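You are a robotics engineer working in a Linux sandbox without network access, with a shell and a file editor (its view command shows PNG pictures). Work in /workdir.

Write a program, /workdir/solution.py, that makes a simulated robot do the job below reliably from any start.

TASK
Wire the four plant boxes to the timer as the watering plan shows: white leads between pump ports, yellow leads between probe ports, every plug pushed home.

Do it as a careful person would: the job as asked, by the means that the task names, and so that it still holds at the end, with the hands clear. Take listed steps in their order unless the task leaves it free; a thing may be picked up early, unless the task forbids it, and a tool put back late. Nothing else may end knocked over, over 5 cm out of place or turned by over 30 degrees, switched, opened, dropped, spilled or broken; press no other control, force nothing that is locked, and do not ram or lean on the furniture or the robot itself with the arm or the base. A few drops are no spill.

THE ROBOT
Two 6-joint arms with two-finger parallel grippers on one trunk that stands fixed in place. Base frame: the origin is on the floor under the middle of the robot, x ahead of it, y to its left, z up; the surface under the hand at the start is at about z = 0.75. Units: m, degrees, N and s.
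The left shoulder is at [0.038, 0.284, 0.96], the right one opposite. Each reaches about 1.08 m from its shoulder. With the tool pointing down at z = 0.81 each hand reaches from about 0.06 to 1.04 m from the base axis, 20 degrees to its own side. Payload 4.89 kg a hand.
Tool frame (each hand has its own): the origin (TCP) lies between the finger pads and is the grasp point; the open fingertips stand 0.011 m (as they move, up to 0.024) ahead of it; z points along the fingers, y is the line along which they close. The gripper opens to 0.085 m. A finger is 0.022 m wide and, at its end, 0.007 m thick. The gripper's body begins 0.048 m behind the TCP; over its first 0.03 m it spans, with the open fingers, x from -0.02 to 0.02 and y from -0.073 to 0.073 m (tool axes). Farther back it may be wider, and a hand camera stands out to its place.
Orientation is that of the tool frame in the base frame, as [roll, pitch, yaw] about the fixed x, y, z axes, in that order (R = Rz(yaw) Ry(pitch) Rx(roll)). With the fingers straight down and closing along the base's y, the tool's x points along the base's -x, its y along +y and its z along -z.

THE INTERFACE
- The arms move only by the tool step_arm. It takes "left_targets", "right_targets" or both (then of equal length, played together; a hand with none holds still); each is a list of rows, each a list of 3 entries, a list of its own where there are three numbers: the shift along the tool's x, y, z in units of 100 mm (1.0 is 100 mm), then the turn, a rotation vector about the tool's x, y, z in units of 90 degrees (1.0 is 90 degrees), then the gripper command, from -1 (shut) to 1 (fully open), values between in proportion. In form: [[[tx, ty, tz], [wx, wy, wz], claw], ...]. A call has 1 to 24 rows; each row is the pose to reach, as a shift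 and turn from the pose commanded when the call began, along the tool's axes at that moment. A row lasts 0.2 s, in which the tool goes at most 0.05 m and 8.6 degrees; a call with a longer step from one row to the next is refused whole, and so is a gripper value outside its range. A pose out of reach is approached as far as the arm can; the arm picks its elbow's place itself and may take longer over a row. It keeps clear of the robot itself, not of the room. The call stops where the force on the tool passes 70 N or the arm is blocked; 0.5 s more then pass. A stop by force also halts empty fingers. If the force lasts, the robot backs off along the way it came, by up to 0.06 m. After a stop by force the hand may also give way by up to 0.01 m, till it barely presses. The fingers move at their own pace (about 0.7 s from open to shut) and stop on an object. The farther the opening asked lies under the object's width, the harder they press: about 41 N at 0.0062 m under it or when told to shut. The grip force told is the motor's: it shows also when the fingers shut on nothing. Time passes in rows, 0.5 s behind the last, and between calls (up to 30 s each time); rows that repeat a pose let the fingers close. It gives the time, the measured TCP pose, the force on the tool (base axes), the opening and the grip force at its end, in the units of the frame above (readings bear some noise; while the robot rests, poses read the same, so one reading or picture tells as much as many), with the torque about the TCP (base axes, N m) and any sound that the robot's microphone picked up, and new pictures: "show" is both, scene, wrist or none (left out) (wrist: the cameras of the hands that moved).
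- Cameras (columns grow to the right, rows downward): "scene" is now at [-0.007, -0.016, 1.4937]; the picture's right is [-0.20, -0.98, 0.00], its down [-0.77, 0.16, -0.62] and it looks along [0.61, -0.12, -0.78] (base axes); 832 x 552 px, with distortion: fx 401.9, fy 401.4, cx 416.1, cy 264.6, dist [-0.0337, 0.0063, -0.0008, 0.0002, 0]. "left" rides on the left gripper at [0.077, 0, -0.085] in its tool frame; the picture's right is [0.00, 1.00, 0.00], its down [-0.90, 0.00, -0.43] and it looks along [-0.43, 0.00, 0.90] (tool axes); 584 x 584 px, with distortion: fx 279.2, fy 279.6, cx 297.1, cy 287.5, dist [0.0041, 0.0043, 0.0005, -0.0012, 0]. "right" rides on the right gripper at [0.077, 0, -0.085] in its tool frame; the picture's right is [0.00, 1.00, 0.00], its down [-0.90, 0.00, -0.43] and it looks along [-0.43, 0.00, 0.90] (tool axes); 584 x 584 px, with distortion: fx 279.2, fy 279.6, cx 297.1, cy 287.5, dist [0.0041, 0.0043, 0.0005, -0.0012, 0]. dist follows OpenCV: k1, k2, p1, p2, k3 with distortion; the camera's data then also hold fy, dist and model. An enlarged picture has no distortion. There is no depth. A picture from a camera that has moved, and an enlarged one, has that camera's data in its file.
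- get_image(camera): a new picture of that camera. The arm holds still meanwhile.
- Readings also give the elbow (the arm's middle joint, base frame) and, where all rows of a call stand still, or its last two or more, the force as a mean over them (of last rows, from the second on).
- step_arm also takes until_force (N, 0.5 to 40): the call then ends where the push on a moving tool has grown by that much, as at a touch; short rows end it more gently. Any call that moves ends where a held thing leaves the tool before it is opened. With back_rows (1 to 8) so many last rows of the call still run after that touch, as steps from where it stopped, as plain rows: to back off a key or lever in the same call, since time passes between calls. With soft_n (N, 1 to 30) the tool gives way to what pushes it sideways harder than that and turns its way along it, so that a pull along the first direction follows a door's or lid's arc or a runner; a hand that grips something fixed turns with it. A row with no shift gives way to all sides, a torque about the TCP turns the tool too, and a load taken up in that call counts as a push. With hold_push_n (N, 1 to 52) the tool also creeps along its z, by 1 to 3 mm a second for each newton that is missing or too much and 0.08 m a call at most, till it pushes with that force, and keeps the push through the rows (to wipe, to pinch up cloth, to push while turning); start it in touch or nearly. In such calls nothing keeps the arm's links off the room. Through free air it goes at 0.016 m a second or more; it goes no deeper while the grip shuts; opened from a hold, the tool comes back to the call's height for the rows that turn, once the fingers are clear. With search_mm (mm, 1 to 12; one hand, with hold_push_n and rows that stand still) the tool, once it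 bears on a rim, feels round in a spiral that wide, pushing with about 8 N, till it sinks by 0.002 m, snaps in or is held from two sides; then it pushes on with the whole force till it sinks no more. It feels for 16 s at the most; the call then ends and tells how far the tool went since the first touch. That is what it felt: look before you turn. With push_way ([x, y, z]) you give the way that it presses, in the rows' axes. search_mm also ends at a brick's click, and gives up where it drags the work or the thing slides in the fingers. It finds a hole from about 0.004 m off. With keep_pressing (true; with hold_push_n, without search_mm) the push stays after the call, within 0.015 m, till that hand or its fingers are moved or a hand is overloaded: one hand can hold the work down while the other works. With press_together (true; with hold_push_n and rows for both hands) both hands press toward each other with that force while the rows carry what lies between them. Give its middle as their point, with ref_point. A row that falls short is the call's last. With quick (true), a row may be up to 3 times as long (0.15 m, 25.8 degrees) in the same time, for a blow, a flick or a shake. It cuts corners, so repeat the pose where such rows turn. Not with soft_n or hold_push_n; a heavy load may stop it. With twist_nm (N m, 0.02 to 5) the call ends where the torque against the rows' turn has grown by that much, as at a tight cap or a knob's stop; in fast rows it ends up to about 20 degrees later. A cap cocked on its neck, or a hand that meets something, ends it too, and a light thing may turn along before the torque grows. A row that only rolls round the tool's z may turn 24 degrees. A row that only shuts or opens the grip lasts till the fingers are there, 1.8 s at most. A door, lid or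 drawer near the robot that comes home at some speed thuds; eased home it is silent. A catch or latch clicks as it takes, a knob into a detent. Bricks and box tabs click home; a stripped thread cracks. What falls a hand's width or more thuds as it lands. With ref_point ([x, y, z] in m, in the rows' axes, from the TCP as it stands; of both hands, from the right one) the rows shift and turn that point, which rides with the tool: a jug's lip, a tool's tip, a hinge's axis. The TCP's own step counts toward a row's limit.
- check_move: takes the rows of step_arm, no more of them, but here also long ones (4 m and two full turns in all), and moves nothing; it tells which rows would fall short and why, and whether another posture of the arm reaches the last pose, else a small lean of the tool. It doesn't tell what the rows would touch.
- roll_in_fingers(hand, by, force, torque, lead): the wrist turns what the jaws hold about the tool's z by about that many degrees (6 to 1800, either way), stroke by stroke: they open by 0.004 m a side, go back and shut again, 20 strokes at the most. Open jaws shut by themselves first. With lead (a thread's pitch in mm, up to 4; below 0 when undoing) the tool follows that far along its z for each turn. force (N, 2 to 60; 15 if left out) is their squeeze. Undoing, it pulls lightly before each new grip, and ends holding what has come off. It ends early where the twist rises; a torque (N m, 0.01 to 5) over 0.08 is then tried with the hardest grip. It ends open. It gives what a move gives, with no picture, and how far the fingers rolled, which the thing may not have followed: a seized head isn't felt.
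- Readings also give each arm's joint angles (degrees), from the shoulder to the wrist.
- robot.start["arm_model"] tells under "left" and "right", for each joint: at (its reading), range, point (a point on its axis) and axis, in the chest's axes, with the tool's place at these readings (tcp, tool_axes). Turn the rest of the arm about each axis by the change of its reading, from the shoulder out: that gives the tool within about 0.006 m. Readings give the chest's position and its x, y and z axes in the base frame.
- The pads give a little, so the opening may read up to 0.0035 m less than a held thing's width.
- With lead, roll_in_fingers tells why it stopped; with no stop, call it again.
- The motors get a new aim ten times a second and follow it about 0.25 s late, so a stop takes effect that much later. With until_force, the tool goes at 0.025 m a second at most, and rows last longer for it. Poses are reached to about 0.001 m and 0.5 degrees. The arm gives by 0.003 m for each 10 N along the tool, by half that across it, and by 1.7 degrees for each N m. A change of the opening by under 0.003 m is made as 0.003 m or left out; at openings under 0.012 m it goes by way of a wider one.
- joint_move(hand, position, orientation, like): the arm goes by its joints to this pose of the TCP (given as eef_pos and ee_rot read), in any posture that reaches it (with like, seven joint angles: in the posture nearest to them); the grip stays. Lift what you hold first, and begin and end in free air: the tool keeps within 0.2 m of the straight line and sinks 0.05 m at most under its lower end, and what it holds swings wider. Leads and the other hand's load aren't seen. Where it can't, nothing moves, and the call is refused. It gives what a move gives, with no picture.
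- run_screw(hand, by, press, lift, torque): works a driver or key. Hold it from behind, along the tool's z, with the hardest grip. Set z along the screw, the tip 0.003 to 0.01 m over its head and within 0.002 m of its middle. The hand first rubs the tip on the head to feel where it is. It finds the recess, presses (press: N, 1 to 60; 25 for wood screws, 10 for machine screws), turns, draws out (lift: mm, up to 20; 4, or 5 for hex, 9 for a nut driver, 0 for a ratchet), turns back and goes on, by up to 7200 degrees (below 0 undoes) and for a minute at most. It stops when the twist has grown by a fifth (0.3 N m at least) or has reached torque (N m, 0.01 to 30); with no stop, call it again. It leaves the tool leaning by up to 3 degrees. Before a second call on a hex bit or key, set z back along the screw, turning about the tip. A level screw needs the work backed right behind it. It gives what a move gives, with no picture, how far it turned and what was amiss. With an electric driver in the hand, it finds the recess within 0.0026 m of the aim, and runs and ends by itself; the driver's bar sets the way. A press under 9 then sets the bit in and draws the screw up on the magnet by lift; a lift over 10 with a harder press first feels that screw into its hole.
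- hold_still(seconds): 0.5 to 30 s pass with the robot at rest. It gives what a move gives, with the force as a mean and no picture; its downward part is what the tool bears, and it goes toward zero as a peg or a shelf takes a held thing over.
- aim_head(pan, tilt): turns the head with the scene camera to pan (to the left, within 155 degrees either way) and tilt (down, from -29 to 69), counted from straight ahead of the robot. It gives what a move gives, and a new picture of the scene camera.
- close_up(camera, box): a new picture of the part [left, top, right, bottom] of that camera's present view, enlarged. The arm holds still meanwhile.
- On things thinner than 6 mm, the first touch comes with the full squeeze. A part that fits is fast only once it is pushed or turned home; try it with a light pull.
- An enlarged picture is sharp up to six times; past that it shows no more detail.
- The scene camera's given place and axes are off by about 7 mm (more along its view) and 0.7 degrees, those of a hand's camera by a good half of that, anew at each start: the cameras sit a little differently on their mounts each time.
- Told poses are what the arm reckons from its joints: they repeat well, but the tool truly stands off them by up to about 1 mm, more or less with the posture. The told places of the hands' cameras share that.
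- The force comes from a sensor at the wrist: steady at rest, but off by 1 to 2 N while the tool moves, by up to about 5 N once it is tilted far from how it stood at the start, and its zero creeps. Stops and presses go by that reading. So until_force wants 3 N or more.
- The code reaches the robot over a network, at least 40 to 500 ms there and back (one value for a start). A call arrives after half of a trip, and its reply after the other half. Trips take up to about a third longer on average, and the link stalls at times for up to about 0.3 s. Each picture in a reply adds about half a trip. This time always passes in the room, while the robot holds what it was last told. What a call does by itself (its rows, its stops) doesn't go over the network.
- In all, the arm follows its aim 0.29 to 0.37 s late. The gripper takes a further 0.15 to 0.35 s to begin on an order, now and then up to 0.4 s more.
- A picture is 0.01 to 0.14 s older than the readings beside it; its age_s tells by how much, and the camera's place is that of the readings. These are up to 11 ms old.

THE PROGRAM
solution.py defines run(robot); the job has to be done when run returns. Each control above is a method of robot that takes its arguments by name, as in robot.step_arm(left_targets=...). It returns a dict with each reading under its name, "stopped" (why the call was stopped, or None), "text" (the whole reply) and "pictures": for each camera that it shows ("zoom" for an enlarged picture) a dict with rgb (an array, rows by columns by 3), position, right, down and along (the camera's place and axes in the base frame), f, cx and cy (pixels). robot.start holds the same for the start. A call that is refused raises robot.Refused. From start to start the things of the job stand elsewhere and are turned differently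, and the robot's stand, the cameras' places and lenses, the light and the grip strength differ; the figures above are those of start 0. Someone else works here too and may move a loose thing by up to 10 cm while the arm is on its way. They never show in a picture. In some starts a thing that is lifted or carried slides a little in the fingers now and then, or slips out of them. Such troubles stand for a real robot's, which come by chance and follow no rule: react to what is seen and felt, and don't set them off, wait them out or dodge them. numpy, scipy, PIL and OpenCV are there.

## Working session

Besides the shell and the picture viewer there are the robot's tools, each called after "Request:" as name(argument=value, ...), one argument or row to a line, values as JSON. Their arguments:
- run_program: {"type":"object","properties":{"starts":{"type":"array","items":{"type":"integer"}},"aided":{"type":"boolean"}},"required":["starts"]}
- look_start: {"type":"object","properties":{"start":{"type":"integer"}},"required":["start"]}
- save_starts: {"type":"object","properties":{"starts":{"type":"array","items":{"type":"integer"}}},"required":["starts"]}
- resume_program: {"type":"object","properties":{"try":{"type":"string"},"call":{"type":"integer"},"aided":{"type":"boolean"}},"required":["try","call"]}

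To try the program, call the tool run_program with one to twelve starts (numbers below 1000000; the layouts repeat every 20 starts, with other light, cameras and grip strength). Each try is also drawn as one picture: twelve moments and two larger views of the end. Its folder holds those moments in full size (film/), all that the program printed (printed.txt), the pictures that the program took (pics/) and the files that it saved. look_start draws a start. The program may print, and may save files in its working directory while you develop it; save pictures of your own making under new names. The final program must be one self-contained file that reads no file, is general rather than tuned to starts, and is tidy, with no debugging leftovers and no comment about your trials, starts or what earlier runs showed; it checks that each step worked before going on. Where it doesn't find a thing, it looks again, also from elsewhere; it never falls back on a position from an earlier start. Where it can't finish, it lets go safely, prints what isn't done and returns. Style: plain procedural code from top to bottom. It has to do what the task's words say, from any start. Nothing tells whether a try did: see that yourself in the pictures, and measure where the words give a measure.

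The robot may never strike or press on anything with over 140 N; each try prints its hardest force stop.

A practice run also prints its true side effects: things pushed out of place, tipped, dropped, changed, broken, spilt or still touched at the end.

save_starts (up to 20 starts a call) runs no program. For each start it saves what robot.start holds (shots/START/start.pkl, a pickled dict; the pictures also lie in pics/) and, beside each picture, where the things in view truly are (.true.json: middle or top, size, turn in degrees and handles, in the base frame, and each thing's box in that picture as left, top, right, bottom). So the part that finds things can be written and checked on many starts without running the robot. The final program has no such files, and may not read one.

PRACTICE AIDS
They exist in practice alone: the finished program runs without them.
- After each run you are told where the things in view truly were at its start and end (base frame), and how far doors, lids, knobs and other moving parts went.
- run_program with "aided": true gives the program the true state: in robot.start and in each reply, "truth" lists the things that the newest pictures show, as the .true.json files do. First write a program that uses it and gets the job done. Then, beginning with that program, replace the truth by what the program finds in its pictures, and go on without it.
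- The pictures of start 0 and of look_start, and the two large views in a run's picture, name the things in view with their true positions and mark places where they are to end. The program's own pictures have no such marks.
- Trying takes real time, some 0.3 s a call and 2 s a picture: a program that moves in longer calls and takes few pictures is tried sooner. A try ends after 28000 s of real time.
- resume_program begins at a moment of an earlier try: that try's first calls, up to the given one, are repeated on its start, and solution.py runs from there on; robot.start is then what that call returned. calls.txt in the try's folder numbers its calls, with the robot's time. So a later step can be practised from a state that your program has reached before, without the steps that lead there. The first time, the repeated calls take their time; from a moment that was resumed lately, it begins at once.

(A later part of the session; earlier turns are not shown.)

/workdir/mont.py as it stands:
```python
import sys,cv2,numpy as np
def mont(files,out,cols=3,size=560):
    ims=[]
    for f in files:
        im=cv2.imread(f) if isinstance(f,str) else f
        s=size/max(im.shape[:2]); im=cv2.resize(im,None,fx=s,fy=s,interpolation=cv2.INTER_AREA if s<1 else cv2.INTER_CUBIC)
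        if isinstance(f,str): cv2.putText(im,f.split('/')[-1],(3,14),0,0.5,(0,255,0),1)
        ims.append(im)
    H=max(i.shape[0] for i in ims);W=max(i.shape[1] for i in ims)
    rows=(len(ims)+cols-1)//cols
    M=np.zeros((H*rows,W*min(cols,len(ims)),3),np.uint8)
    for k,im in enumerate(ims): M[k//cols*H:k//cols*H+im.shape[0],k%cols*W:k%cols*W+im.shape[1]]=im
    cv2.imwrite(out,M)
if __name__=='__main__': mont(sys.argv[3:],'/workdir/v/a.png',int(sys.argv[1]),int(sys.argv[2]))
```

Request:
run_program(
  starts=[44,49,51,52,54,35,36,37,38,39,40,47],
)

```text
start 44: the program ran to its end; ended at 1124 s after 344 calls; force stops 0; side effects: none; picture: runs/015_start44/film.png
truly, at the start (base frame, m): white pump lead middle [0.492, 0.282, 0.758]; white pump plug middle [0.462, 0.168, 0.761], turned 175.0 degrees; white pump plug middle [0.5, 0.165, 0.761], turned 175.0 degrees; white pump lead middle [0.54, 0.242, 0.758]; white pump plug middle [0.533, 0.36, 0.761], turned -5.0 degrees; white pump plug middle [0.571, 0.356, 0.761], turned -5.0 degrees; white pump lead middle [0.596, 0.272, 0.758]; white pump plug middle [0.566, 0.159, 0.761], turned 175.0 degrees; white pump plug middle [0.603, 0.155, 0.761], turned 175.0 degrees; white pump lead middle [0.644, 0.232, 0.758]; white pump plug middle [0.636, 0.35, 0.761], turned -5.0 degrees; white pump plug middle [0.674, 0.346, 0.761], turned -5.0 degrees; yellow probe lead middle [0.5, -0.342, 0.758]; yellow probe plug middle [0.478, -0.225, 0.761], turned 2.0 degrees; yellow probe plug middle [0.516, -0.224, 0.761], turned 2.0 degrees; yellow probe lead middle [0.551, -0.306, 0.758]
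truly, at the end (base frame, m): white pump lead middle [0.63, -0.129, 0.775]; white pump plug middle [0.707, 0.004, 0.785], turned -88.0 degrees; white pump plug middle [0.708, -0.267, 0.786], turned -91.0 degrees; white pump lead middle [0.612, 0.127, 0.779]; white pump plug middle [0.707, 0.035, 0.786], turned -91.0 degrees; white pump plug middle [0.707, 0.218, 0.786], turned -89.0 degrees; white pump lead middle [0.627, -0.06, 0.767]; white pump plug middle [0.707, 0.065, 0.786], turned -90.0 degrees; white pump plug middle [0.708, -0.192, 0.786], turned -90.0 degrees; white pump lead middle [0.639, 0.089, 0.78]; white pump plug middle [0.707, -0.025, 0.787], turned -90.0 degrees; white pump plug middle [0.707, 0.144, 0.786], turned -91.0 degrees; yellow probe lead middle [0.624, 0.041, 0.772]; yellow probe plug middle [0.71, -0.085, 0.786], turned -90.0 degrees; yellow probe plug middle [0.709, 0.186, 0.786], turned -89.0 degrees; yellow probe lead middle [0.616, -0.205, 0.778]

start 49: the program ran to its end; ended at 1124 s after 383 calls; force stops 0; side effects: none; picture: runs/015_start49/film.png
truly, at the start (base frame, m): white pump lead middle [0.544, 0.207, 0.758]; white pump plug middle [0.525, 0.091, 0.761], turned 180.0 degrees; white pump plug middle [0.563, 0.091, 0.761], turned 180.0 degrees; white pump lead middle [0.596, 0.172, 0.758]; white pump plug middle [0.577, 0.288, 0.761], turned 0.0 degrees; white pump plug middle [0.615, 0.288, 0.761], turned 0.0 degrees; white pump lead middle [0.648, 0.207, 0.758]; white pump plug middle [0.629, 0.091, 0.761], turned 180.0 degrees; white pump plug middle [0.667, 0.091, 0.761], turned 180.0 degrees; white pump lead middle [0.7, 0.172, 0.758]; white pump plug middle [0.681, 0.288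, 0.761], turned 0.0 degrees; white pump plug middle [0.719, 0.288, 0.761], turned 0.0 degrees; yellow probe lead middle [0.544, -0.388, 0.758]; yellow probe plug middle [0.525, -0.269, 0.761], turned 0.0 degrees; yellow probe plug middle [0.563, -0.269, 0.761], turned 0.0 degrees; yellow probe lead middle [0.596, -0.353, 0.758]
truly, at the end (base frame, m): white pump lead middle [0.682, -0.18, 0.776]; white pump plug middle [0.758, -0.046, 0.785], turned -88.0 degrees; white pump plug middle [0.759, -0.317, 0.786], turned -91.0 degrees; white pump lead middle [0.666, 0.075, 0.776]; white pump plug middle [0.758, -0.015, 0.786], turned -90.0 degrees; white pump plug middle [0.757, 0.168, 0.786], turned -89.0 degrees; white pump lead middle [0.67, -0.112, 0.765]; white pump plug middle [0.757, 0.014, 0.785], turned 92.0 degrees; white pump plug middle [0.759, -0.242, 0.785], turned -91.0 degrees; white pump lead middle [0.689, 0.035, 0.782]; white pump plug middle [0.758, -0.076, 0.787], turned -89.0 degrees; white pump plug middle [0.757, 0.094, 0.786], turned -91.0 degrees; yellow probe lead middle [0.683, 0.002, 0.775]; yellow probe plug middle [0.761, -0.135, 0.786], turned -90.0 degrees; yellow probe plug middle [0.759, 0.136, 0.786], turned -89.0 degrees; yellow probe lead middle [0.668, -0.256, 0.776]

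start 51: the program ran to its end; ended at 972 s after 339 calls; force stops 0; side effects: none; picture: runs/015_start51/film.png
truly, at the start (base frame, m): white pump lead middle [0.542, 0.353, 0.758]; white pump plug middle [0.517, 0.238, 0.761], turned 177.0 degrees; white pump plug middle [0.555, 0.237, 0.761], turned 177.0 degrees; white pump lead middle [0.592, 0.316, 0.758]; white pump plug middle [0.578, 0.433, 0.761], turned -3.0 degrees; white pump plug middle [0.616, 0.431, 0.761], turned -3.0 degrees; white pump lead middle [0.646, 0.349, 0.758]; white pump plug middle [0.621, 0.234, 0.761], turned 177.0 degrees; white pump plug middle [0.659, 0.232, 0.761], turned 177.0 degrees; white pump lead middle [0.696, 0.311, 0.758]; white pump plug middle [0.682, 0.428, 0.761], turned -3.0 degrees; white pump plug middle [0.72, 0.427, 0.761], turned -3.0 degrees; yellow probe lead middle [0.544, -0.238, 0.758]; yellow probe plug middle [0.525, -0.119, 0.761], turned 0.0 degrees; yellow probe plug middle [0.563, -0.119, 0.761], turned 0.0 degrees; yellow probe lead middle [0.596, -0.203, 0.758]
truly, at the end (base frame, m): white pump lead middle [0.683, -0.03, 0.775]; white pump plug middle [0.757, 0.104, 0.785], turned -89.0 degrees; white pump plug middle [0.757, -0.167, 0.786], turned -92.0 degrees; white pump lead middle [0.665, 0.225, 0.777]; white pump plug middle [0.757, 0.135, 0.786], turned -91.0 degrees; white pump plug middle [0.756, 0.318, 0.786], turned -88.0 degrees; white pump lead middle [0.669, 0.039, 0.766]; white pump plug middle [0.757, 0.164, 0.785], turned 92.0 degrees; white pump plug middle [0.757, -0.092, 0.785], turned -91.0 degrees; white pump lead middle [0.696, 0.182, 0.779]; white pump plug middle [0.757, 0.075,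 0.787], turned -89.0 degrees; white pump plug middle [0.757, 0.244, 0.786], turned -92.0 degrees; yellow probe lead middle [0.692, 0.15, 0.778]; yellow probe plug middle [0.759, 0.015, 0.786], turned -90.0 degrees; yellow probe plug middle [0.759, 0.286, 0.786], turned -89.0 degrees; yellow probe lead middle [0.666, -0.106, 0.776]

start 52: the program ran to its end; ended at 1634 s after 470 calls; force stops 0; side effects: none; picture: runs/015_start52/film.png
truly, at the start (base frame, m): white pump lead middle [0.594, 0.207, 0.758]; white pump plug middle [0.575, 0.091, 0.761], turned 180.0 degrees; white pump plug middle [0.613, 0.091, 0.761], turned 180.0 degrees; white pump lead middle [0.646, 0.172, 0.758]; white pump plug middle [0.627, 0.288, 0.761], turned 0.0 degrees; white pump plug middle [0.665, 0.288, 0.761], turned 0.0 degrees; white pump lead middle [0.698, 0.207, 0.758]; white pump plug middle [0.679, 0.091, 0.761], turned 180.0 degrees; white pump plug middle [0.717, 0.091, 0.761], turned 180.0 degrees; white pump lead middle [0.75, 0.172, 0.758]; white pump plug middle [0.731, 0.288, 0.761], turned 0.0 degrees; white pump plug middle [0.769, 0.288, 0.761], turned 0.0 degrees; yellow probe lead middle [0.59, -0.393, 0.758]; yellow probe plug middle [0.562, -0.276, 0.761], turned 4.0 degrees; yellow probe plug middle [0.6, -0.274, 0.761], turned 4.0 degrees; yellow probe lead middle [0.639, -0.354, 0.758]
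truly, at the end (base frame, m): white pump lead middle [0.738, -0.18, 0.783]; white pump plug middle [0.807, -0.046, 0.786], turned -89.0 degrees; white pump plug middle [0.807, -0.317, 0.786], turned -91.0 degrees; white pump lead middle [0.714, 0.075, 0.778]; white pump plug middle [0.807, -0.015, 0.786], turned -91.0 degrees; white pump plug middle [0.807, 0.168, 0.786], turned -89.0 degrees; white pump lead middle [0.718, -0.111, 0.77]; white pump plug middle [0.807, 0.014, 0.785], turned 91.0 degrees; white pump plug middle [0.807, -0.242, 0.786], turned -91.0 degrees; white pump lead middle [0.719, 0.022, 0.785]; white pump plug middle [0.807, -0.075, 0.786], turned -91.0 degrees; white pump plug middle [0.807, 0.094, 0.786], turned -90.0 degrees; yellow probe lead middle [0.73, 0.001, 0.776]; yellow probe plug middle [0.808, -0.135, 0.786], turned -91.0 degrees; yellow probe plug middle [0.809, 0.136, 0.786], turned -89.0 degrees; yellow probe lead middle [0.715, -0.254, 0.779]

start 54: the program ran to its end; ended at 1587 s after 534 calls; force stops 0; side effects: none; picture: runs/015_start54/film.png
truly, at the start (base frame, m): white pump lead middle [0.498, 0.201, 0.758]; white pump plug middle [0.479, 0.084, 0.761], turned -180.0 degrees; white pump plug middle [0.517, 0.085, 0.761], turned -180.0 degrees; white pump lead middle [0.549, 0.166, 0.758]; white pump plug middle [0.53, 0.282, 0.761], turned 0.0 degrees; white pump plug middle [0.568, 0.282, 0.761], turned 0.0 degrees; white pump lead middle [0.602, 0.201, 0.758]; white pump plug middle [0.583, 0.085, 0.761], turned -180.0 degrees; white pump plug middle [0.621, 0.085, 0.761], turned -180.0 degrees; white pump lead middle [0.653, 0.166, 0.758]; white pump plug middle [0.634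, 0.282, 0.761], turned 0.0 degrees; white pump plug middle [0.672, 0.282, 0.761], turned 0.0 degrees; yellow probe lead middle [0.487, -0.397, 0.758]; yellow probe plug middle [0.461, -0.28, 0.761], turned 3.0 degrees; yellow probe plug middle [0.499, -0.278, 0.761], turned 3.0 degrees; yellow probe lead middle [0.536, -0.359, 0.758]
truly, at the end (base frame, m): white pump lead middle [0.618, -0.179, 0.773]; white pump plug middle [0.707, -0.317, 0.786], turned -91.0 degrees; white pump plug middle [0.707, -0.046, 0.785], turned -89.0 degrees; white pump lead middle [0.616, 0.076, 0.775]; white pump plug middle [0.707, -0.015, 0.786], turned -92.0 degrees; white pump plug middle [0.707, 0.168, 0.786], turned -89.0 degrees; white pump lead middle [0.618, -0.112, 0.766]; white pump plug middle [0.707, 0.014, 0.785], turned 90.0 degrees; white pump plug middle [0.707, -0.242, 0.785], turned -91.0 degrees; white pump lead middle [0.645, 0.03, 0.775]; white pump plug middle [0.707, -0.075, 0.787], turned -90.0 degrees; white pump plug middle [0.707, 0.094, 0.786], turned -90.0 degrees; yellow probe lead middle [0.64, -0.001, 0.775]; yellow probe plug middle [0.709, -0.135, 0.786], turned -91.0 degrees; yellow probe plug middle [0.709, 0.136, 0.786], turned -89.0 degrees; yellow probe lead middle [0.616, -0.256, 0.776]

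start 35: the program ran to its end; ended at 1005 s after 339 calls; force stops 0; side effects: none; picture: runs/015_start35/film.png
truly, at the start (base frame, m): white pump lead middle [0.444, 0.358, 0.758]; white pump plug middle [0.428, 0.241, 0.761], turned -178.0 degrees; white pump plug middle [0.466, 0.242, 0.761], turned -179.0 degrees; white pump lead middle [0.497, 0.324, 0.758]; white pump plug middle [0.475, 0.44, 0.761], turned 2.0 degrees; white pump plug middle [0.513, 0.441, 0.761], turned 2.0 degrees; white pump lead middle [0.548, 0.36, 0.758]; white pump plug middle [0.532, 0.244, 0.761], turned -178.0 degrees; white pump plug middle [0.57, 0.245, 0.761], turned -179.0 degrees; white pump lead middle [0.601, 0.327, 0.758]; white pump plug middle [0.579, 0.442, 0.761], turned 2.0 degrees; white pump plug middle [0.617, 0.443, 0.761], turned 1.0 degrees; yellow probe lead middle [0.444, -0.238, 0.758]; yellow probe plug middle [0.425, -0.119, 0.761], turned 0.0 degrees; yellow probe plug middle [0.463, -0.119, 0.761], turned 0.0 degrees; yellow probe lead middle [0.496, -0.203, 0.758]
truly, at the end (base frame, m): white pump lead middle [0.581, -0.029, 0.776]; white pump plug middle [0.657, 0.104, 0.785], turned -89.0 degrees; white pump plug middle [0.657, -0.167, 0.786], turned -92.0 degrees; white pump lead middle [0.565, 0.224, 0.778]; white pump plug middle [0.657, 0.135, 0.786], turned -91.0 degrees; white pump plug middle [0.657, 0.318, 0.786], turned -89.0 degrees; white pump lead middle [0.57, 0.039, 0.765]; white pump plug middle [0.657, 0.165, 0.785], turned 91.0 degrees; white pump plug middle [0.657, -0.092, 0.785], turned -91.0 degrees; white pump lead middle [0.582, 0.177, 0.785]; white pump plug middle [0.657, 0.075, 0.787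], turned -88.0 degrees; white pump plug middle [0.657, 0.244, 0.787], turned -89.0 degrees; yellow probe lead middle [0.588, 0.151, 0.778]; yellow probe plug middle [0.659, 0.015, 0.786], turned -90.0 degrees; yellow probe plug middle [0.659, 0.287, 0.786], turned -89.0 degrees; yellow probe lead middle [0.567, -0.105, 0.776]

start 36: the program ran to its end; ended at 1033 s after 326 calls; force stops 0; side effects: none; picture: runs/015_start36/film.png
truly, at the start (base frame, m): white pump lead middle [0.444, 0.207, 0.758]; white pump plug middle [0.425, 0.091, 0.761], turned 180.0 degrees; white pump plug middle [0.463, 0.091, 0.761], turned 180.0 degrees; white pump lead middle [0.496, 0.172, 0.758]; white pump plug middle [0.477, 0.289, 0.761], turned 0.0 degrees; white pump plug middle [0.515, 0.289, 0.761], turned 0.0 degrees; white pump lead middle [0.548, 0.207, 0.758]; white pump plug middle [0.529, 0.091, 0.761], turned 180.0 degrees; white pump plug middle [0.567, 0.091, 0.761], turned 180.0 degrees; white pump lead middle [0.6, 0.172, 0.758]; white pump plug middle [0.581, 0.288, 0.761], turned 0.0 degrees; white pump plug middle [0.619, 0.288, 0.761], turned 0.0 degrees; yellow probe lead middle [0.444, -0.388, 0.758]; yellow probe plug middle [0.425, -0.269, 0.761], turned 0.0 degrees; yellow probe plug middle [0.463, -0.269, 0.761], turned 0.0 degrees; yellow probe lead middle [0.496, -0.353, 0.758]
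truly, at the end (base frame, m): white pump lead middle [0.584, -0.181, 0.776]; white pump plug middle [0.657, -0.046, 0.786], turned -89.0 degrees; white pump plug middle [0.657, -0.317, 0.786], turned -92.0 degrees; white pump lead middle [0.563, 0.075, 0.778]; white pump plug middle [0.657, -0.015, 0.786], turned -91.0 degrees; white pump plug middle [0.657, 0.168, 0.786], turned -89.0 degrees; white pump lead middle [0.57, -0.111, 0.767]; white pump plug middle [0.657, 0.014, 0.785], turned 91.0 degrees; white pump plug middle [0.657, -0.242, 0.786], turned -92.0 degrees; white pump lead middle [0.571, 0.023, 0.784]; white pump plug middle [0.657, -0.075, 0.787], turned -90.0 degrees; white pump plug middle [0.657, 0.094, 0.786], turned -89.0 degrees; yellow probe lead middle [0.58, 0.006, 0.774]; yellow probe plug middle [0.659, -0.135, 0.786], turned -90.0 degrees; yellow probe plug middle [0.659, 0.137, 0.786], turned -90.0 degrees; yellow probe lead middle [0.565, -0.255, 0.776]

start 37: the program ran to its end; ended at 2205 s after 821 calls; force stops 0; side effects: none; picture: runs/015_start37/film.png
truly, at the start (base frame, m): white pump lead middle [0.491, 0.317, 0.758]; white pump plug middle [0.465, 0.202, 0.761], turned 177.0 degrees; white pump plug middle [0.503, 0.2, 0.761], turned 177.0 degrees; white pump lead middle [0.541, 0.279, 0.758]; white pump plug middle [0.528, 0.397, 0.761], turned -3.0 degrees; white pump plug middle [0.566, 0.394, 0.761], turned -3.0 degrees; white pump lead middle [0.595, 0.311, 0.758]; white pump plug middle [0.569, 0.197, 0.761], turned 177.0 degrees; white pump plug middle [0.607, 0.195, 0.761], turned 177.0 degrees; white pump lead middle [0.644, 0.274, 0.758]; white pump plug middle [0.632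, 0.391, 0.761], turned -3.0 degrees; white pump plug middle [0.67, 0.389, 0.761], turned -3.0 degrees; yellow probe lead middle [0.494, -0.288, 0.758]; yellow probe plug middle [0.475, -0.169, 0.761], turned 0.0 degrees; yellow probe plug middle [0.513, -0.169, 0.761], turned 0.0 degrees; yellow probe lead middle [0.546, -0.253, 0.758]
truly, at the end (base frame, m): white pump lead middle [0.62, 0.204, 0.779]; white pump plug middle [0.744, 0.282, 0.816], turned 108.0 degrees; white pump plug middle [0.706, 0.115, 0.786], turned 89.0 degrees; white pump lead middle [0.562, 0.241, 0.764]; white pump plug middle [0.528, 0.372, 0.761], turned -7.0 degrees; white pump plug middle [0.706, 0.268, 0.786], turned -90.0 degrees; white pump lead middle [0.657, -0.069, 0.776]; white pump plug middle [0.707, -0.217, 0.786], turned 98.0 degrees; white pump plug middle [0.706, 0.055, 0.785], turned -90.0 degrees; white pump lead middle [0.637, 0.144, 0.786]; white pump plug middle [0.706, 0.025, 0.786], turned -91.0 degrees; white pump plug middle [0.706, 0.194, 0.786], turned -91.0 degrees; yellow probe lead middle [0.627, 0.103, 0.774]; yellow probe plug middle [0.709, -0.035, 0.786], turned -90.0 degrees; yellow probe plug middle [0.708, 0.236, 0.786], turned -89.0 degrees; yellow probe lead middle [0.545, -0.252, 0.758]

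start 38: the program ran to its end; ended at 1004 s after 343 calls; force stops 0; side effects: none; picture: runs/015_start38/film.png
truly, at the start (base frame, m): white pump lead middle [0.499, 0.307, 0.758]; white pump plug middle [0.476, 0.192, 0.761], turned 178.0 degrees; white pump plug middle [0.514, 0.191, 0.761], turned 178.0 degrees; white pump lead middle [0.549, 0.271, 0.758]; white pump plug middle [0.534, 0.388, 0.761], turned -2.0 degrees; white pump plug middle [0.572, 0.386, 0.761], turned -2.0 degrees; white pump lead middle [0.603, 0.304, 0.758]; white pump plug middle [0.58, 0.189, 0.761], turned 178.0 degrees; white pump plug middle [0.618, 0.188, 0.761], turned 178.0 degrees; white pump lead middle [0.653, 0.268, 0.758]; white pump plug middle [0.638, 0.384, 0.761], turned -2.0 degrees; white pump plug middle [0.676, 0.383, 0.761], turned -2.0 degrees; yellow probe lead middle [0.494, -0.288, 0.758]; yellow probe plug middle [0.475, -0.169, 0.761], turned 0.0 degrees; yellow probe plug middle [0.513, -0.169, 0.761], turned 0.0 degrees; yellow probe lead middle [0.546, -0.253, 0.758]
truly, at the end (base frame, m): white pump lead middle [0.632, -0.078, 0.776]; white pump plug middle [0.707, 0.055, 0.785], turned -90.0 degrees; white pump plug middle [0.707, -0.217, 0.786], turned -92.0 degrees; white pump lead middle [0.616, 0.175, 0.775]; white pump plug middle [0.707, 0.085, 0.786], turned -91.0 degrees; white pump plug middle [0.707, 0.268, 0.786], turned -88.0 degrees; white pump lead middle [0.62, -0.011, 0.766]; white pump plug middle [0.707, 0.114, 0.785], turned 91.0 degrees; white pump plug middle [0.707, -0.142, 0.786], turned -92.0 degrees; white pump lead middle [0.644, 0.122, 0.776]; white pump plug middle [0.707, 0.024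, 0.787], turned -86.0 degrees; white pump plug middle [0.707, 0.194, 0.786], turned -91.0 degrees; yellow probe lead middle [0.641, 0.1, 0.777]; yellow probe plug middle [0.709, -0.035, 0.786], turned -90.0 degrees; yellow probe plug middle [0.709, 0.236, 0.786], turned -89.0 degrees; yellow probe lead middle [0.616, -0.155, 0.777]

start 39: the program ran to its end; ended at 1049 s after 339 calls; force stops 0; side effects: none; picture: runs/015_start39/film.png
truly, at the start (base frame, m): white pump lead middle [0.501, 0.364, 0.758]; white pump plug middle [0.481, 0.248, 0.761], turned 180.0 degrees; white pump plug middle [0.519, 0.248, 0.761], turned 180.0 degrees; white pump lead middle [0.553, 0.329, 0.758]; white pump plug middle [0.534, 0.445, 0.761], turned 0.0 degrees; white pump plug middle [0.572, 0.445, 0.761], turned 0.0 degrees; white pump lead middle [0.605, 0.363, 0.758]; white pump plug middle [0.585, 0.247, 0.761], turned 180.0 degrees; white pump plug middle [0.623, 0.247, 0.761], turned 180.0 degrees; white pump lead middle [0.657, 0.328, 0.758]; white pump plug middle [0.638, 0.444, 0.761], turned 0.0 degrees; white pump plug middle [0.676, 0.444, 0.761], turned 0.0 degrees; yellow probe lead middle [0.494, -0.238, 0.758]; yellow probe plug middle [0.475, -0.119, 0.761], turned 0.0 degrees; yellow probe plug middle [0.513, -0.119, 0.761], turned 0.0 degrees; yellow probe lead middle [0.546, -0.203, 0.758]
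truly, at the end (base frame, m): white pump lead middle [0.632, -0.03, 0.776]; white pump plug middle [0.707, 0.104, 0.785], turned -89.0 degrees; white pump plug middle [0.707, -0.167, 0.786], turned -92.0 degrees; white pump lead middle [0.615, 0.226, 0.777]; white pump plug middle [0.707, 0.135, 0.786], turned -91.0 degrees; white pump plug middle [0.707, 0.318, 0.786], turned -89.0 degrees; white pump lead middle [0.619, 0.038, 0.765]; white pump plug middle [0.706, 0.164, 0.785], turned 92.0 degrees; white pump plug middle [0.707, -0.092, 0.786], turned -91.0 degrees; white pump lead middle [0.639, 0.183, 0.788]; white pump plug middle [0.707, 0.075, 0.787], turned -90.0 degrees; white pump plug middle [0.707, 0.244, 0.787], turned -90.0 degrees; yellow probe lead middle [0.636, 0.151, 0.777]; yellow probe plug middle [0.709, 0.015, 0.786], turned -91.0 degrees; yellow probe plug middle [0.709, 0.286, 0.786], turned -89.0 degrees; yellow probe lead middle [0.616, -0.106, 0.776]

start 40: the program ran to its end; ended at 1145 s after 373 calls; force stops 0; side effects: none; picture: runs/015_start40/film.png
truly, at the start (base frame, m): white pump lead middle [0.444, 0.157, 0.758]; white pump plug middle [0.425, 0.041, 0.761], turned 180.0 degrees; white pump plug middle [0.463, 0.041, 0.761], turned 180.0 degrees; white pump lead middle [0.496, 0.122, 0.758]; white pump plug middle [0.477, 0.239, 0.761], turned 0.0 degrees; white pump plug middle [0.515, 0.239, 0.761], turned 0.0 degrees; white pump lead middle [0.548, 0.157, 0.758]; white pump plug middle [0.529, 0.041, 0.761], turned 180.0 degrees; white pump plug middle [0.567, 0.041, 0.761], turned 180.0 degrees; white pump lead middle [0.6, 0.122, 0.758]; white pump plug middle [0.581, 0.238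, 0.761], turned 0.0 degrees; white pump plug middle [0.619, 0.238, 0.761], turned 0.0 degrees; yellow probe lead middle [0.444, -0.438, 0.758]; yellow probe plug middle [0.425, -0.319, 0.761], turned 0.0 degrees; yellow probe plug middle [0.463, -0.319, 0.761], turned 0.0 degrees; yellow probe lead middle [0.496, -0.403, 0.758]
truly, at the end (base frame, m): white pump lead middle [0.582, -0.23, 0.775]; white pump plug middle [0.657, -0.096, 0.785], turned -89.0 degrees; white pump plug middle [0.657, -0.367, 0.786], turned -92.0 degrees; white pump lead middle [0.563, 0.026, 0.779]; white pump plug middle [0.657, -0.065, 0.786], turned -91.0 degrees; white pump plug middle [0.657, 0.118, 0.786], turned -89.0 degrees; white pump lead middle [0.569, -0.161, 0.765]; white pump plug middle [0.657, -0.035, 0.785], turned 91.0 degrees; white pump plug middle [0.657, -0.292, 0.786], turned -92.0 degrees; white pump lead middle [0.573, -0.027, 0.777]; white pump plug middle [0.657, -0.125, 0.787], turned -89.0 degrees; white pump plug middle [0.657, 0.044, 0.786], turned -90.0 degrees; yellow probe lead middle [0.587, -0.047, 0.778]; yellow probe plug middle [0.659, -0.185, 0.786], turned -90.0 degrees; yellow probe plug middle [0.659, 0.087, 0.786], turned -90.0 degrees; yellow probe lead middle [0.565, -0.305, 0.777]

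start 47: the program ran to its end; ended at 1033 s after 355 calls; force stops 0; side effects: none; picture: runs/015_start47/film.png
truly, at the start (base frame, m): white pump lead middle [0.547, 0.311, 0.758]; white pump plug middle [0.521, 0.197, 0.761], turned 176.0 degrees; white pump plug middle [0.558, 0.194, 0.761], turned 176.0 degrees; white pump lead middle [0.597, 0.273, 0.758]; white pump plug middle [0.585, 0.39, 0.761], turned -4.0 degrees; white pump plug middle [0.623, 0.388, 0.761], turned -4.0 degrees; white pump lead middle [0.651, 0.305, 0.758]; white pump plug middle [0.624, 0.19, 0.761], turned 176.0 degrees; white pump plug middle [0.662, 0.188, 0.761], turned 176.0 degrees; white pump lead middle [0.7, 0.267, 0.758]; white pump plug middle [0.689, 0.384, 0.761], turned -4.0 degrees; white pump plug middle [0.727, 0.381, 0.761], turned -4.0 degrees; yellow probe lead middle [0.55, -0.279, 0.758]; yellow probe plug middle [0.534, -0.161, 0.761], turned -2.0 degrees; yellow probe plug middle [0.572, -0.162, 0.761], turned -2.0 degrees; yellow probe lead middle [0.602, -0.246, 0.758]
truly, at the end (base frame, m): white pump lead middle [0.686, -0.076, 0.776]; white pump plug middle [0.763, 0.055, 0.785], turned -90.0 degrees; white pump plug middle [0.757, -0.216, 0.786], turned -93.0 degrees; white pump lead middle [0.675, 0.177, 0.775]; white pump plug middle [0.764, 0.086, 0.786], turned -92.0 degrees; white pump plug middle [0.767, 0.269, 0.785], turned -89.0 degrees; white pump lead middle [0.673, -0.008, 0.766]; white pump plug middle [0.765, 0.115, 0.785], turned 91.0 degrees; white pump plug middle [0.759, -0.141, 0.786], turned -92.0 degrees; white pump lead middle [0.703, 0.121, 0.777]; white pump plug middle [0.762, 0.025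, 0.787], turned -89.0 degrees; white pump plug middle [0.766, 0.195, 0.786], turned -92.0 degrees; yellow probe lead middle [0.699, 0.102, 0.778]; yellow probe plug middle [0.764, -0.034, 0.786], turned -92.0 degrees; yellow probe plug middle [0.768, 0.237, 0.786], turned -90.0 degrees; yellow probe lead middle [0.668, -0.152, 0.777]
```

```bash
cd /workdir && python3 summ.py runs/015_*
```

```text
== runs/015_start35
c21 pr 152a: L 18.2 ok | c39 pr -105b: R 17.9 ok | c56 pu -152a: R 18.3 ok | c74 pu 105b: L 18.1 ok | c91 pr -45a: L 18.2 ok | c109 pr 227b: L 18.6 ok | c127 pu 45a: L 18.3 ok | c145 pu -227b: R 17.8 hold ok | c169 pu 184a: L 18.0 ok | c187 pu 15b: L 18.5 ok | c204 pr -184a: R 18.1 hold ok | c228 pr -15b: R 18.1 hold ok | c251 pu 259a: L 18.4 hold ok | c274 pu 75b: L 18.6 ok | c291 pr -259a: R 18.1 ok | c308 pr -75b: R 18.1 hold ok | 
inspect 0.5 0.0 -1.0 0.0 0.5 0.0 0.0 0.0 -1.5 -1.0 -1.0 0.0 0.0 0.0 -0.5 -1.0 | 
All eight leads are plugged in as the plan shows. | 
rack now {origin:[0.6860 0.0700 0.7860],yaw:2.0000,boxes:(FERN, LILY, PILEA, POTHOS)}
== runs/015_start36
c21 pr 152a: L 23.1 hold ok | c45 pr -105b: R 17.7 ok | c63 pu -152a: R 17.7 ok | c81 pu 105b: L 18.0 ok | c98 pr -45a: R 18.1 ok | c116 pr 227b: L 18.9 ok | c133 pu 45a: R 18.0 ok | c151 pu -227b: R 18.1 hold ok | c174 pu 184a: L 18.4 ok | c192 pu 15b: L 18.6 ok | c209 pr -184a: R 18.2 ok | c227 pr -15b: R 17.9 ok | c244 pu 259a: L 18.6 hold ok | c267 pu 75b: L 18.3 ok | c284 pr -259a: R 17.6 ok | c301 pr -75b: R 18.2 ok | 
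inspect 1.0 1.0 0.5 1.0 0.5 0.5 0.5 0.5 0.0 -0.5 -0.5 -0.5 0.0 -0.5 -1.0 0.0 | 
All eight leads are plugged in as the plan shows. | 
rack now {origin:[0.6516 -0.0913 0.7860],yaw:2.0000,boxes:(FERN, LILY, PILEA, POTHOS)}
== runs/015_start37
c21 pr 152a: L 18.4 ok | c39 pr -105b: R 18.2 hold STOP(   the held thing left the tool) STOP(  the held thing left the tool) ok | c62 pu -152a: R 22.8 ok | c80 pu 105b: L 24.0 NOPUSH X | follow | c108 pu 105b: CORD tug lay X | follow | c131 pu 105b: CORD-none X | follow | c149 pu 105b: CORD tug lay X | follow | c172 pu 105b: CORD-none X | follow | c193 pu 105b: CORD tug lay X | follow | c213 pu 105b: CORD-none X | follow | c247 AFRESH hold !pop ([0. | follow | c265 pu -152a: R 18.9 hold ok | c297 pu 105b: R 17.6 tug NOPUSH tug lay X | follow | c346 AFRESH hold !pop  tug tug([0. | follow | c364 pu -152a: R 18.5 hold ok | c409 AFRESH hold !pop  tug tug([0. | follow | c427 pu 105a: L 21.3 tug NOPUSH lay X | follow | c461 pu 105a: L 20.3 hold STOP(   the held thing left the tool) NECK ok | c489 pr -45a: R 22.2 ok | c507 pr 227b: L 20.1 hold NECK ok | c539 pu 45a: CORD-none X | follow | c562 pu 45a: CORD-none X | follow | c579 pu 45a: CORD-none X | follow | c596 pu -227a: R 18.0 hold ok | c620 pu 45b: CORD lay X | follow | c640 pu 45b: L 18.3 ok | c657 pu 184a: L 18.5 hold STOP(  the held thing left the tool) ok | c681 pu 15b: L 17.9 ok | c698 pr -184a: R 18.3 hold ok | c722 pr -15b: R 18.6 ok | c739 pu 259a: L 19.2 hold ok | c768 pu 75b: L NOLOC X | follow | c789 pu 75b: L NOLOC X | follow | 
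LIMIT | 
rack now {origin:[0.7120 0.0140 0.7860],yaw:0.0000,boxes:(FERN, LILY, PILEA, POTHOS)}
== runs/015_start38
c21 pr 152a: L 18.4 hold ok | c45 pr -105b: R 17.6 ok | c62 pu -152a: R 18.2 ok | c80 pu 105b: L 17.8 ok | c97 pr -45a: R 18.0 ok | c115 pr 227b: L 18.0 ok | c132 pu 45a: L 18.3 ok | c150 pu -227b: R 17.2 hold ok | c173 pu 184a: L 18.4 ok | c191 pu 15b: L 18.6 ok | c208 pr -184a: R 17.8 hold ok | c232 pr -15b: R 18.1 ok | c249 pu 259a: L 18.5 hold ok | c272 pu 75b: L 17.9 hold ok | c295 pr -259a: R 17.9 hold ok | c318 pr -75b: R 18.0 ok | 
inspect 0.0 0.0 -2.0 -1.0 0.0 0.0 0.0 0.0 0.0 -1.0 0.0 0.0 0.0 0.0 0.0 -1.0 | 
All eight leads are plugged in as the plan shows. | 
rack now {origin:[0.7280 0.0220 0.7860],yaw:0.0000,boxes:(FERN, LILY, PILEA, POTHOS)}
== runs/015_start39
c21 pr 152a: L 17.6 ok | c39 pr -105b: R 18.3 ok | c56 pu -152a: R 18.1 hold ok | c80 pu 105b: L 17.6 ok | c97 pr -45a: L 17.8 ok | c115 pr 227b: L 17.8 ok | c133 pu 45a: L 18.0 ok | c151 pu -227b: R 17.8 hold ok | c175 pu 184a: L 17.8 ok | c193 pu 15b: L 17.9 ok | c210 pr -184a: R 18.0 hold ok | c234 pr -15b: R 18.0 ok | c251 pu 259a: L 18.1 hold ok | c274 pu 75b: L 17.9 ok | c291 pr -259a: R 17.8 hold ok | c314 pr -75b: R 18.2 ok | 
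inspect 0.5 -0.5 -1.0 -0.5 0.5 0.0 0.0 0.0 0.5 0.5 0.5 0.5 0.5 0.5 0.0 0.0 | 
All eight leads are plugged in as the plan shows. | 
rack now {origin:[0.7339 0.0717 0.7860],yaw:2.0000,boxes:(FERN, LILY, PILEA, POTHOS)}
== runs/015_start40
c21 pr 152a: R 20.1 lay X | c44 pr 152a: L 18.5 hold ok | c69 pr -105b: R 18.1 hold ok | c92 pu -152a: R 18.3 hold ok | c116 pu 105b: R 18.3 ok | c133 pr -45a: R 18.8 ok | c151 pr 227b: L 18.4 hold ok | c174 pu 45a: R 18.1 ok | c192 pu -227b: R 17.8 ok | c209 pu 184a: L 18.1 ok | c227 pu 15b: R 18.5 ok | c244 pr -184a: R 18.6 hold ok | c268 pr -15b: R 18.6 ok | c285 pu 259a: L 18.1 hold ok | c308 pu 75b: R 18.5 ok | c325 pr -259a: R 19.1 hold ok | c348 pr -75b: R 18.8 ok | 
inspect 0.0 0.5 -2.0 -1.0 0.0 0.5 0.0 0.0 -1.5 -1.5 -1.5 -1.5 -0.5 -0.5 -1.0 -1.0 | 
All eight leads are plugged in as the plan shows. | 
rack now {origin:[0.6840 -0.1259 0.7860],yaw:-2.0000,boxes:(FERN, LILY, PILEA, POTHOS)}
== runs/015_start44
c21 pr 152a: L 18.3 ok | c39 pr -105b: R 18.4 hold NECK STOP(  the held thing left the tool) ok | c69 pu -152a: R 18.8 ok | c87 pu 105b: L 18.2 ok | c104 pr -45a: R 18.5 ok | c122 pr 227b: L 17.9 ok | c139 pu 45a: L 21.5 ok | c157 pu -227b: R 18.1 hold ok | c180 pu 184a: L 17.8 hold ok | c204 pu 15b: L 18.7 ok | c221 pr -184a: R 18.6 ok | c239 pr -15b: R 19.2 ok | c256 pu 259a: L 18.4 ok | c273 pu 75b: L 18.5 ok | c290 pr -259a: R 18.8 hold ok | c313 pr -75b: R 18.5 hold ok | 
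inspect 1.5 1.0 0.5 0.0 1.0 1.0 0.5 1.0 -0.5 -1.0 -1.0 -1.0 -0.5 -1.0 -1.5 -0.5 | 
All eight leads are plugged in as the plan shows. | 
rack now {origin:[0.7340 -0.0444 0.7860],yaw:2.0000,boxes:(FERN, LILY, PILEA, POTHOS)}
== runs/015_start47
c21 pr 152a: L 21.3 ok | c39 pr -105b: R 17.8 ok | c57 pu -152a: R 17.9 hold STOP(   the held thing left the tool) STOP(  the held thing left the tool) NECK ok | c86 pu 105b: L 18.4 ok | c104 pr -45a: R 18.1 ok | c122 pr 227b: L 18.4 ok | c140 pu 45a: L 18.2 ok | c158 pu -227b: R 17.9 ok | c175 pu 184a: L 18.2 hold ok | c199 pu 15b: L 18.5 ok | c216 pr -184a: R 18.5 hold STOP(  the held thing left the tool) ok | c240 pr -15b: R 17.9 ok | c257 pu 259a: L 18.8 hold STOP(   the held thing left the tool) NECK ok | follow SHIFT | c296 pu 75b: L 19.0 ok | c313 pr -259a: R 17.9 ok | c330 pr -75b: R 18.0 ok | 
inspect 1.5 0.0 1.5 1.5 1.0 0.5 0.5 0.5 -1.0 -1.0 -1.5 0.5 0.0 0.0 -0.5 -1.5 | 
All eight leads are plugged in as the plan shows. | 
rack now {origin:[0.7771 0.0189 0.7860],yaw:-2.0000,boxes:(FERN, LILY, PILEA, POTHOS)}
== runs/015_start49
c21 pr 152a: R 18.6 lay X | c44 pr 152a: L 18.1 ok | c61 pr -105b: R 20.5 ok | c79 pu -152a: R 18.4 hold ok | c103 pu 105b: L 17.7 hold ok | c126 pr -45a: R 17.8 ok | c144 pr 227b: L 19.2 hold ok | c167 pu 45a: R 18.0 ok | c185 pu -227b: R 18.6 hold NECK ok | c213 pu 184a: L 18.9 hold ok | c237 pu 15b: L 19.3 ok | c254 pr -184a: R 18.4 hold ok | c278 pr -15b: R 18.5 ok | c295 pu 259a: L 18.7 hold ok | c318 pu 75b: L 18.4 ok | c335 pr -259a: R 18.0 hold ok | c358 pr -75b: R 18.3 ok | 
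inspect 0.5 0.5 -1.0 -1.0 0.5 -0.5 0.0 -0.5 -1.0 -1.0 -1.5 -1.5 -1.0 -2.0 -2.0 -2.5 | 
All eight leads are plugged in as the plan shows. | 
rack now {origin:[0.7720 -0.0740 0.7860],yaw:0.0000,boxes:(FERN, LILY, PILEA, POTHOS)}
== runs/015_start51
c21 pr 152a: L 18.2 hold ok | c45 pr -105b: R 17.7 hold ok | c68 pu -152a: R 18.2 ok | c86 pu 105b: L 17.3 ok | c104 pr -45a: L 17.9 ok | c122 pr 227b: L 17.5 ok | c140 pu 45a: L 18.3 ok | c158 pu -227b: R 18.1 hold ok | c181 pu 184a: L 18.1 hold ok | c205 pu 15b: L 18.2 ok | c222 pr -184a: R 18.4 hold ok | c246 pr -15b: R 18.0 ok | c263 pu 259a: L 18.3 ok | c280 pu 75b: L 17.9 ok | c297 pr -259a: R 18.7 ok | c314 pr -75b: R 18.1 ok | 
inspect 1.0 -1.0 -1.5 -0.5 0.5 0.0 0.0 0.0 0.0 -1.0 -0.5 -0.5 0.0 -4.5 -1.0 -0.5 | 
All eight leads are plugged in as the plan shows. | 
rack now {origin:[0.7880 0.0740 0.7860],yaw:0.0000,boxes:(FERN, LILY, PILEA, POTHOS)}
== runs/015_start52
c21 pr 152a: R 18.0 lay X | c44 pr -105a: R 18.7 NOPUSH lay X | follow | c74 pr -105a: R 17.9 ok | c91 pr 152b: R 17.1 lay X | c112 pr 152b: L 18.4 NOPUSH lay X | follow | c139 pr 152b: L 18.2 ok | c156 pu -152a: R 17.6 hold ok | c180 pu 105b: L 18.0 ok | c197 pr -45a: R 22.9 ok | c215 pr 227b: R 17.9 lay X | c234 pr 227b: L 17.7 ok | c251 pu 45a: R 18.5 ok | c269 pu -227b: R 17.5 hold ok | c292 pu 184a: L 18.4 ok | c310 pu 15b: L 18.1 lay X | c330 pu 15b: R 18.3 ok | c347 pr -184a: R 18.0 ok | c364 pr -15b: R 17.8 ok | c381 pu 259a: L 17.9 hold ok | c404 pu 75b: L 18.2 ok | c421 pr -259a: R 18.1 hold ok | c445 pr -75b: R 18.2 ok | 
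inspect 0.0 -0.5 -2.0 -1.5 -0.5 -0.5 -0.5 -0.5 -2.0 0.0 -2.0 -2.0 -2.0 0.0 -1.0 -1.5 | 
All eight leads are plugged in as the plan shows. | 
rack now {origin:[0.8120 -0.0700 0.7860],yaw:0.0000,boxes:(FERN, LILY, PILEA, POTHOS)}
== runs/015_start54
c21 pr 152a: L 18.3 hold ok | c45 pr -105b: R 20.6 hold ok | c69 pu -152a: R 17.6 ok | c87 pu 105b: L 17.8 ok | c104 pr -45a: R NOTAKE X | follow | c124 pr -45a: R NOTAKE X | follow | c144 pr -45a: CORD-none X | follow | c162 pr -45a: R NOTAKE X | follow | c182 pr -45a: R NOTAKE X | follow | c202 pr -45a: CORD lay X | follow | c222 pr -45a: R 18.1 ok | c240 pr 227b: L 19.0 hold ok | c263 pu 45a: R 17.6 hold STOP(   the held thing left the tool) STOP(  the held thing left the tool) STOP(   the held thing left the tool) STOP(  the held thing left the tool) NECK NOPUSH lay X | follow | c304 pu 45a: R 17.3 ok | c321 pu -227b: R 17.9 hold ok | c344 pu 184a: L 17.9 hold ok | c368 pu 15b: L 18.3 ok | c385 pr -184a: R NOTAKE X | follow | c405 pr -184a: R 22.0 hold STOP(  the held thing left the tool) ok | c429 pr -15b: R 18.4 ok | c446 pu 259a: L 18.2 hold ok | c469 pu 75b: L 18.6 ok | c486 pr -259a: R 18.0 hold STOP(  the held thing left the tool) ok | c509 pr -75b: R 18.1 ok | 
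inspect 0.5 0.5 -1.5 0.5 0.5 0.0 0.0 0.0 -1.5 -1.0 -1.5 -1.0 -0.5 -0.5 -1.0 -1.5 | 
All eight leads are plugged in as the plan shows. | 
rack now {origin:[0.7477 -0.0920 0.7860],yaw:2.0000,boxes:(FERN, LILY, PILEA, POTHOS)}
```

```bash
cd /workdir && cat seg.sh; ./seg.sh 015_start37 56 135 | cut -c1-260
```

```text
#!/bin/bash
# seg.sh run from to
awk -v a=$2 -v b=$3 '{ if (match($2,/^c[0-9]+$/)) c=substr($2,2)+0; if (c>=a && c<=b) print }' runs/$1/printed.txt | cut -c1-${4:-170}
132 c56  press right -> -0.0006
      mv 133.4 left {} [0.7383 0.0634 0.8657 -30.2 20.1 0.1878] [0.3, -0.6, -0.7] 0.0194 0.1   the held thing left the tool
133 c57  push_home right -> True
      mv 143.4 right {'until_force': 6} [0.6390 -0.0950 0.9848 0.0003 0.2000 0.1000] [0.2, -0.3, 0.1] 0.0205 0.1   
143 c59  withdraw right -> True
143 c59  plug_in probe -> True
     q [0.94, 0.92, 0.91, 0.9, 0.89, 0.89, 0.89, 0.88]
146 c62  first_survey pump -> None
     leads [(None, [(-254, 192, -95), (-216, 190, -95)]), (None, [(-150, 186, -91), (-112, 184, -93)]), (None, [(-49, 380, 86), (-88, 382, 87)]), (None, [(-153, 385, 88),
146 c62 >plug_in (pump, {plugs:([0.5692 0.1962 0.7606 -91.0 0.0000], [0.6074 0.1938 0.7606 -93.0 0.0000]),seen:(True, True),port:None}, 1, -0.1520)
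     q [0.93, 0.81]
      mv 158.1 right {'until_force': 6} [0.6067 0.1964 0.8120 -93.2 -0.1000 0.1000] [0.1, -0.1, 0.7] 0.0205 0.1   
158 c69  locate_plug right -> ([0.6064 0.1939 0.7594 -92.9 -0.0828], ({..}, {..}))
      mv 160.5 right {'until_force': 5} [0.6052 0.1972 0.7822 -93.2 -0.1000 0.2000] [0.5, -0.2, 2.1] 0.0205 0.5   touch
      mv 162.4 right {'until_force': 6} [0.5983 0.1975 0.7821 -92.7 -0.1000 -0.3000] [-0.2, -0.8, 2.1] 0.0205 0.0   touch
164 c72  take_plug right -> [-0.0033 0.0000 0.0228]
      mv 181.5 right {'until_force': 6} [0.6097 -0.1420 0.8613 -0.4002 0.1000 -0.1000] [0.0, -0.1, 0.0] 0.0119 28.8   
182 c73  carry_to_port right -> True
      mv 186.9 right {'until_force': 12} [0.6868 -0.1429 0.8091 0.1000 0.0000 -0.1000] [0.2, -0.1, 0.4] 0.0119 28.9   
      mv 193.5 right {'hold_push_n': 17.704, 'search_mm': 5} [0.7038 -0.1421 0.8080 0.1016 -0.9000 -0.1000] [-1.4, 0.2, -0.2] 0.0115 29.2 [0.007, 0.0001, 0.0001] HEARD sn
194 c75  press right -> -0.0005
194 c75  push_home right -> True
      mv 203.8 right {'until_force': 6} [0.6399 -0.1416 0.9849 0.1007 -0.4000 -0.1000] [0.1, -0.1, 0.2] 0.0194 0.0   
204 c77  withdraw right -> True
204 c77  plug_in pump -> True
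     q [0.93, 0.91, 0.9, 0.89, 0.89, 0.89, 0.84]
207 c80  survey pump -> None
     leads [(None, [(-252, 193, -91), (-218, 191, -98)]), (-0.152, [(-256, 163, 120)]), (None, [(-49, 380, 85), (-87, 382, 86)]), (None, [(-153, 385, 87), (-191, 388, 88)
207 c80 >plug_in (pump, {plugs:([0.4632 0.1733 0.7606 120.0 0.0000]),seen:(True),port:-0.1520}, 0, 0.1050)
     q [0.92, 0.89]
      mv 217.4 left {'until_force': 6} [0.4630 0.1740 0.8155 118.3 -9.1 -0.2962] [0.4, -0.3, -0.2] 0.0194 0.0   
217 c87  locate_plug left -> ([0.4631 0.1738 0.7626 118.5 -9.5], ({..}, {..}))
      mv 219.9 left {'until_force': 5} [0.4649 0.1753 0.7846 118.3 -9.6 0.0000] [0.6, -0.1, 0.4] 0.0194 0.0   touch
      mv 221.8 left {'until_force': 6} [0.4732 0.1799 0.7837 118.7 -9.3 -0.1974] [0.5, -0.7, 1.2] 0.0194 0.3   touch
231 c93  take_plug left -> [-0.0042 0.0000 0.0240]
      mv 241.2 left {'until_force': 6} [0.6097 0.1159 0.8573 0.1005 -0.3000 -0.1000] [-0.2, 0.1, 0.0] 0.0108 28.5   
241 c94  carry_to_port left -> True
      mv 246.6 left {'until_force': 12} [0.6868 0.1160 0.8064 0.1005 -0.3000 -0.1000] [0.6, -0.1, 0.7] 0.0108 28.8   
      mv 250.7 left {'hold_push_n': 19.96, 'search_mm': 5} [0.7015 0.1172 0.8082 0.1007 -0.4000 -0.1000] [-0.2, 0.6, 0.4] 0.0 21.5 [0.0031, 0.0018, 0.0017]  the held thin
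251 c96  press left -> 0.0008
      mv 252.5 left {'until_force': 12} [0.6762 0.1170 0.8089 0.1005 -0.3000 -0.1000] [0.3, -0.1, 0.3] 0.0 22.4   
252 c97  push_home left -> False
      mv 276.1 left {'until_force': 6} [0.4504 0.5106 0.9999 0.1010 -0.3000 -0.2000] [0.3, 0.0, 0.2] 0.0202 0.1   
276 c99  withdraw left -> True
276 c99  plug_in pump -> False
280 c103  sight_port (probe, -0.2590) -> [0.0003 -0.2591 0.0000]
284 c105  sight_port (pump, 0.2590) -> [-0.0001 0.2590 0.0000]
284 c105  follow_rack  -> True
     q [0.93, 0.91, 0.9, 0.9, 0.88, 0.87, 0.83]
287 c108  survey pump -> None
     leads [(None, [(-246, 198, -79), (-218, 190, -93)]), (-0.152, [(-37, 130, 23)]), (None, [(-49, 379, 85), (-88, 382, 85)]), (None, [(-153, 385, 87), (-192, 388, 88)])
287 c108 >plug_in (pump, {plugs:([0.6821 0.1402 0.7606 23.0 0.0000]),seen:(True),port:-0.1520}, 0, 0.1050)
      mv 297.6 left {'until_force': 4} [0.6280 0.1193 0.7738 31.1 -0.1000 0.1000] [0.4, 0.0, 0.7] 0.0202 0.1   touch
300 c115  take_by_cord left -> [-0.0578 0.0000 0.0237]
      mv 303.1 left {'until_force': 6} [0.6284 0.1205 0.8248 30.7 -0.0000 0.1000] [2.8, 1.7, -1.9] 0.0029 28.7   touch
      mv 306.6 left {'until_force': 4} [0.6282 0.1182 0.7776 30.7 -0.0000 0.1000] [0.4, 0.8, 0.8] 0.0029 28.1   
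307 c117  lay_down left -> [0.4943 0.1080 0.7606 100.0 0.0000]
      mv 330.4 left {'until_force': 6} [0.4484 0.5097 0.9992 0.2990 0.3000 -0.2000] [0.6, -0.1, 0.3] 0.0202 0.0   
330 c119  withdraw left -> True
330 c119  plug_in pump -> False
335 c123  sight_port (probe, -0.2590) -> [0.0003 -0.2591 0.0000]
338 c125  sight_port (pump, 0.2590) -> [0.0001 0.2590 0.0000]
338 c125  follow_rack  -> True
     q [0.94, 0.9, 0.9, 0.9, 0.9, 0.85, 0.44]
     q [0.94, 0.9, 0.9, 0.9, 0.9, 0.85, 0.43]
     q [0.83, 0.82, 0.63]
345 c131  survey pump -> None
     leads [(None, [(-246, 198, -76), (-218, 191, -93)]), (-0.152, [(-39, 130, 14)]), (None, [(-49, 379, 84), (-88, 380, 83)]), (None, [(-153, 386, 87), (-192, 388, 88)])
345 c131 >plug_in (pump, {plugs:([0.6806 0.1402 0.7606 14.0 0.0000]),seen:(True),port:-0.1520}, 0, 0.1050)
      mv 355.0 left {'until_force': 4} [0.6488 0.1181 0.7810 46.3 -0.1000 0.2000] [0.2, 0.1, 3.0] 0.0202 0.1   touch
```

```bash
cd /workdir && cat pv.py; ls runs/015_start37 | head -40; ls runs/015_start37/pics | wc -l
```

```text
# pv.py cols size run:cfrom-cto ... : zoom pictures of these calls
import sys,glob,cv2
from mont import mont
ims=[]
for a in sys.argv[3:]:
    r,c=a.split(':'); c=[int(x) for x in c.split('-')]; R='runs/'+r
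    Z=sorted(glob.glob(R+'/pics/*zoom.png'),key=lambda f:int(f.split('/')[-1].split('_')[0]))
    C=[int(l.split()[0]) for l in open(R+'/calls.txt') if 'close_up' in l]
    for z,k in zip(Z,C):
        if c[0]<=k<=c[-1]:
            im=cv2.imread(z); cv2.putText(im,f'{r[4:]} c{k}',(5,40),0,1.3,(0,255,0),2); ims.append(im)
    if len(Z)!=len(C): print('pics',len(Z),'calls',len(C))
mont(ims,'v/a.png',int(sys.argv[1]),int(sys.argv[2]))
calls.txt
d021_ov.jpg
d025_ab.jpg
d039_ov.jpg
d043_ab.jpg
d062_ov.jpg
d066_ab.jpg
d080_ov.jpg
d084_ab.jpg
d108_ov.jpg
d128_ov.jpg
d131_ov.jpg
d149_ov.jpg
d169_ov.jpg
d172_ov.jpg
d190_ov.jpg
d193_ov.jpg
d213_ov.jpg
d231_ov.jpg
d234_ov.jpg
d256_ov.jpg
d259_ov.jpg
d262_ov.jpg
d265_ov.jpg
d269_ab.jpg
d288_ov.jpg
d291_ov.jpg
d294_ov.jpg
d297_ov.jpg
d301_ab.jpg
d324_ov.jpg
d327_ov.jpg
d330_ov.jpg
d333_ov.jpg
d355_ov.jpg
d358_ov.jpg
d361_ov.jpg
d364_ov.jpg
d368_ab.jpg
d387_ov.jpg
586
```

```bash
cd /workdir && python3 pv.py 4 480 015_start37:60-135
```

```text
(no output)
```

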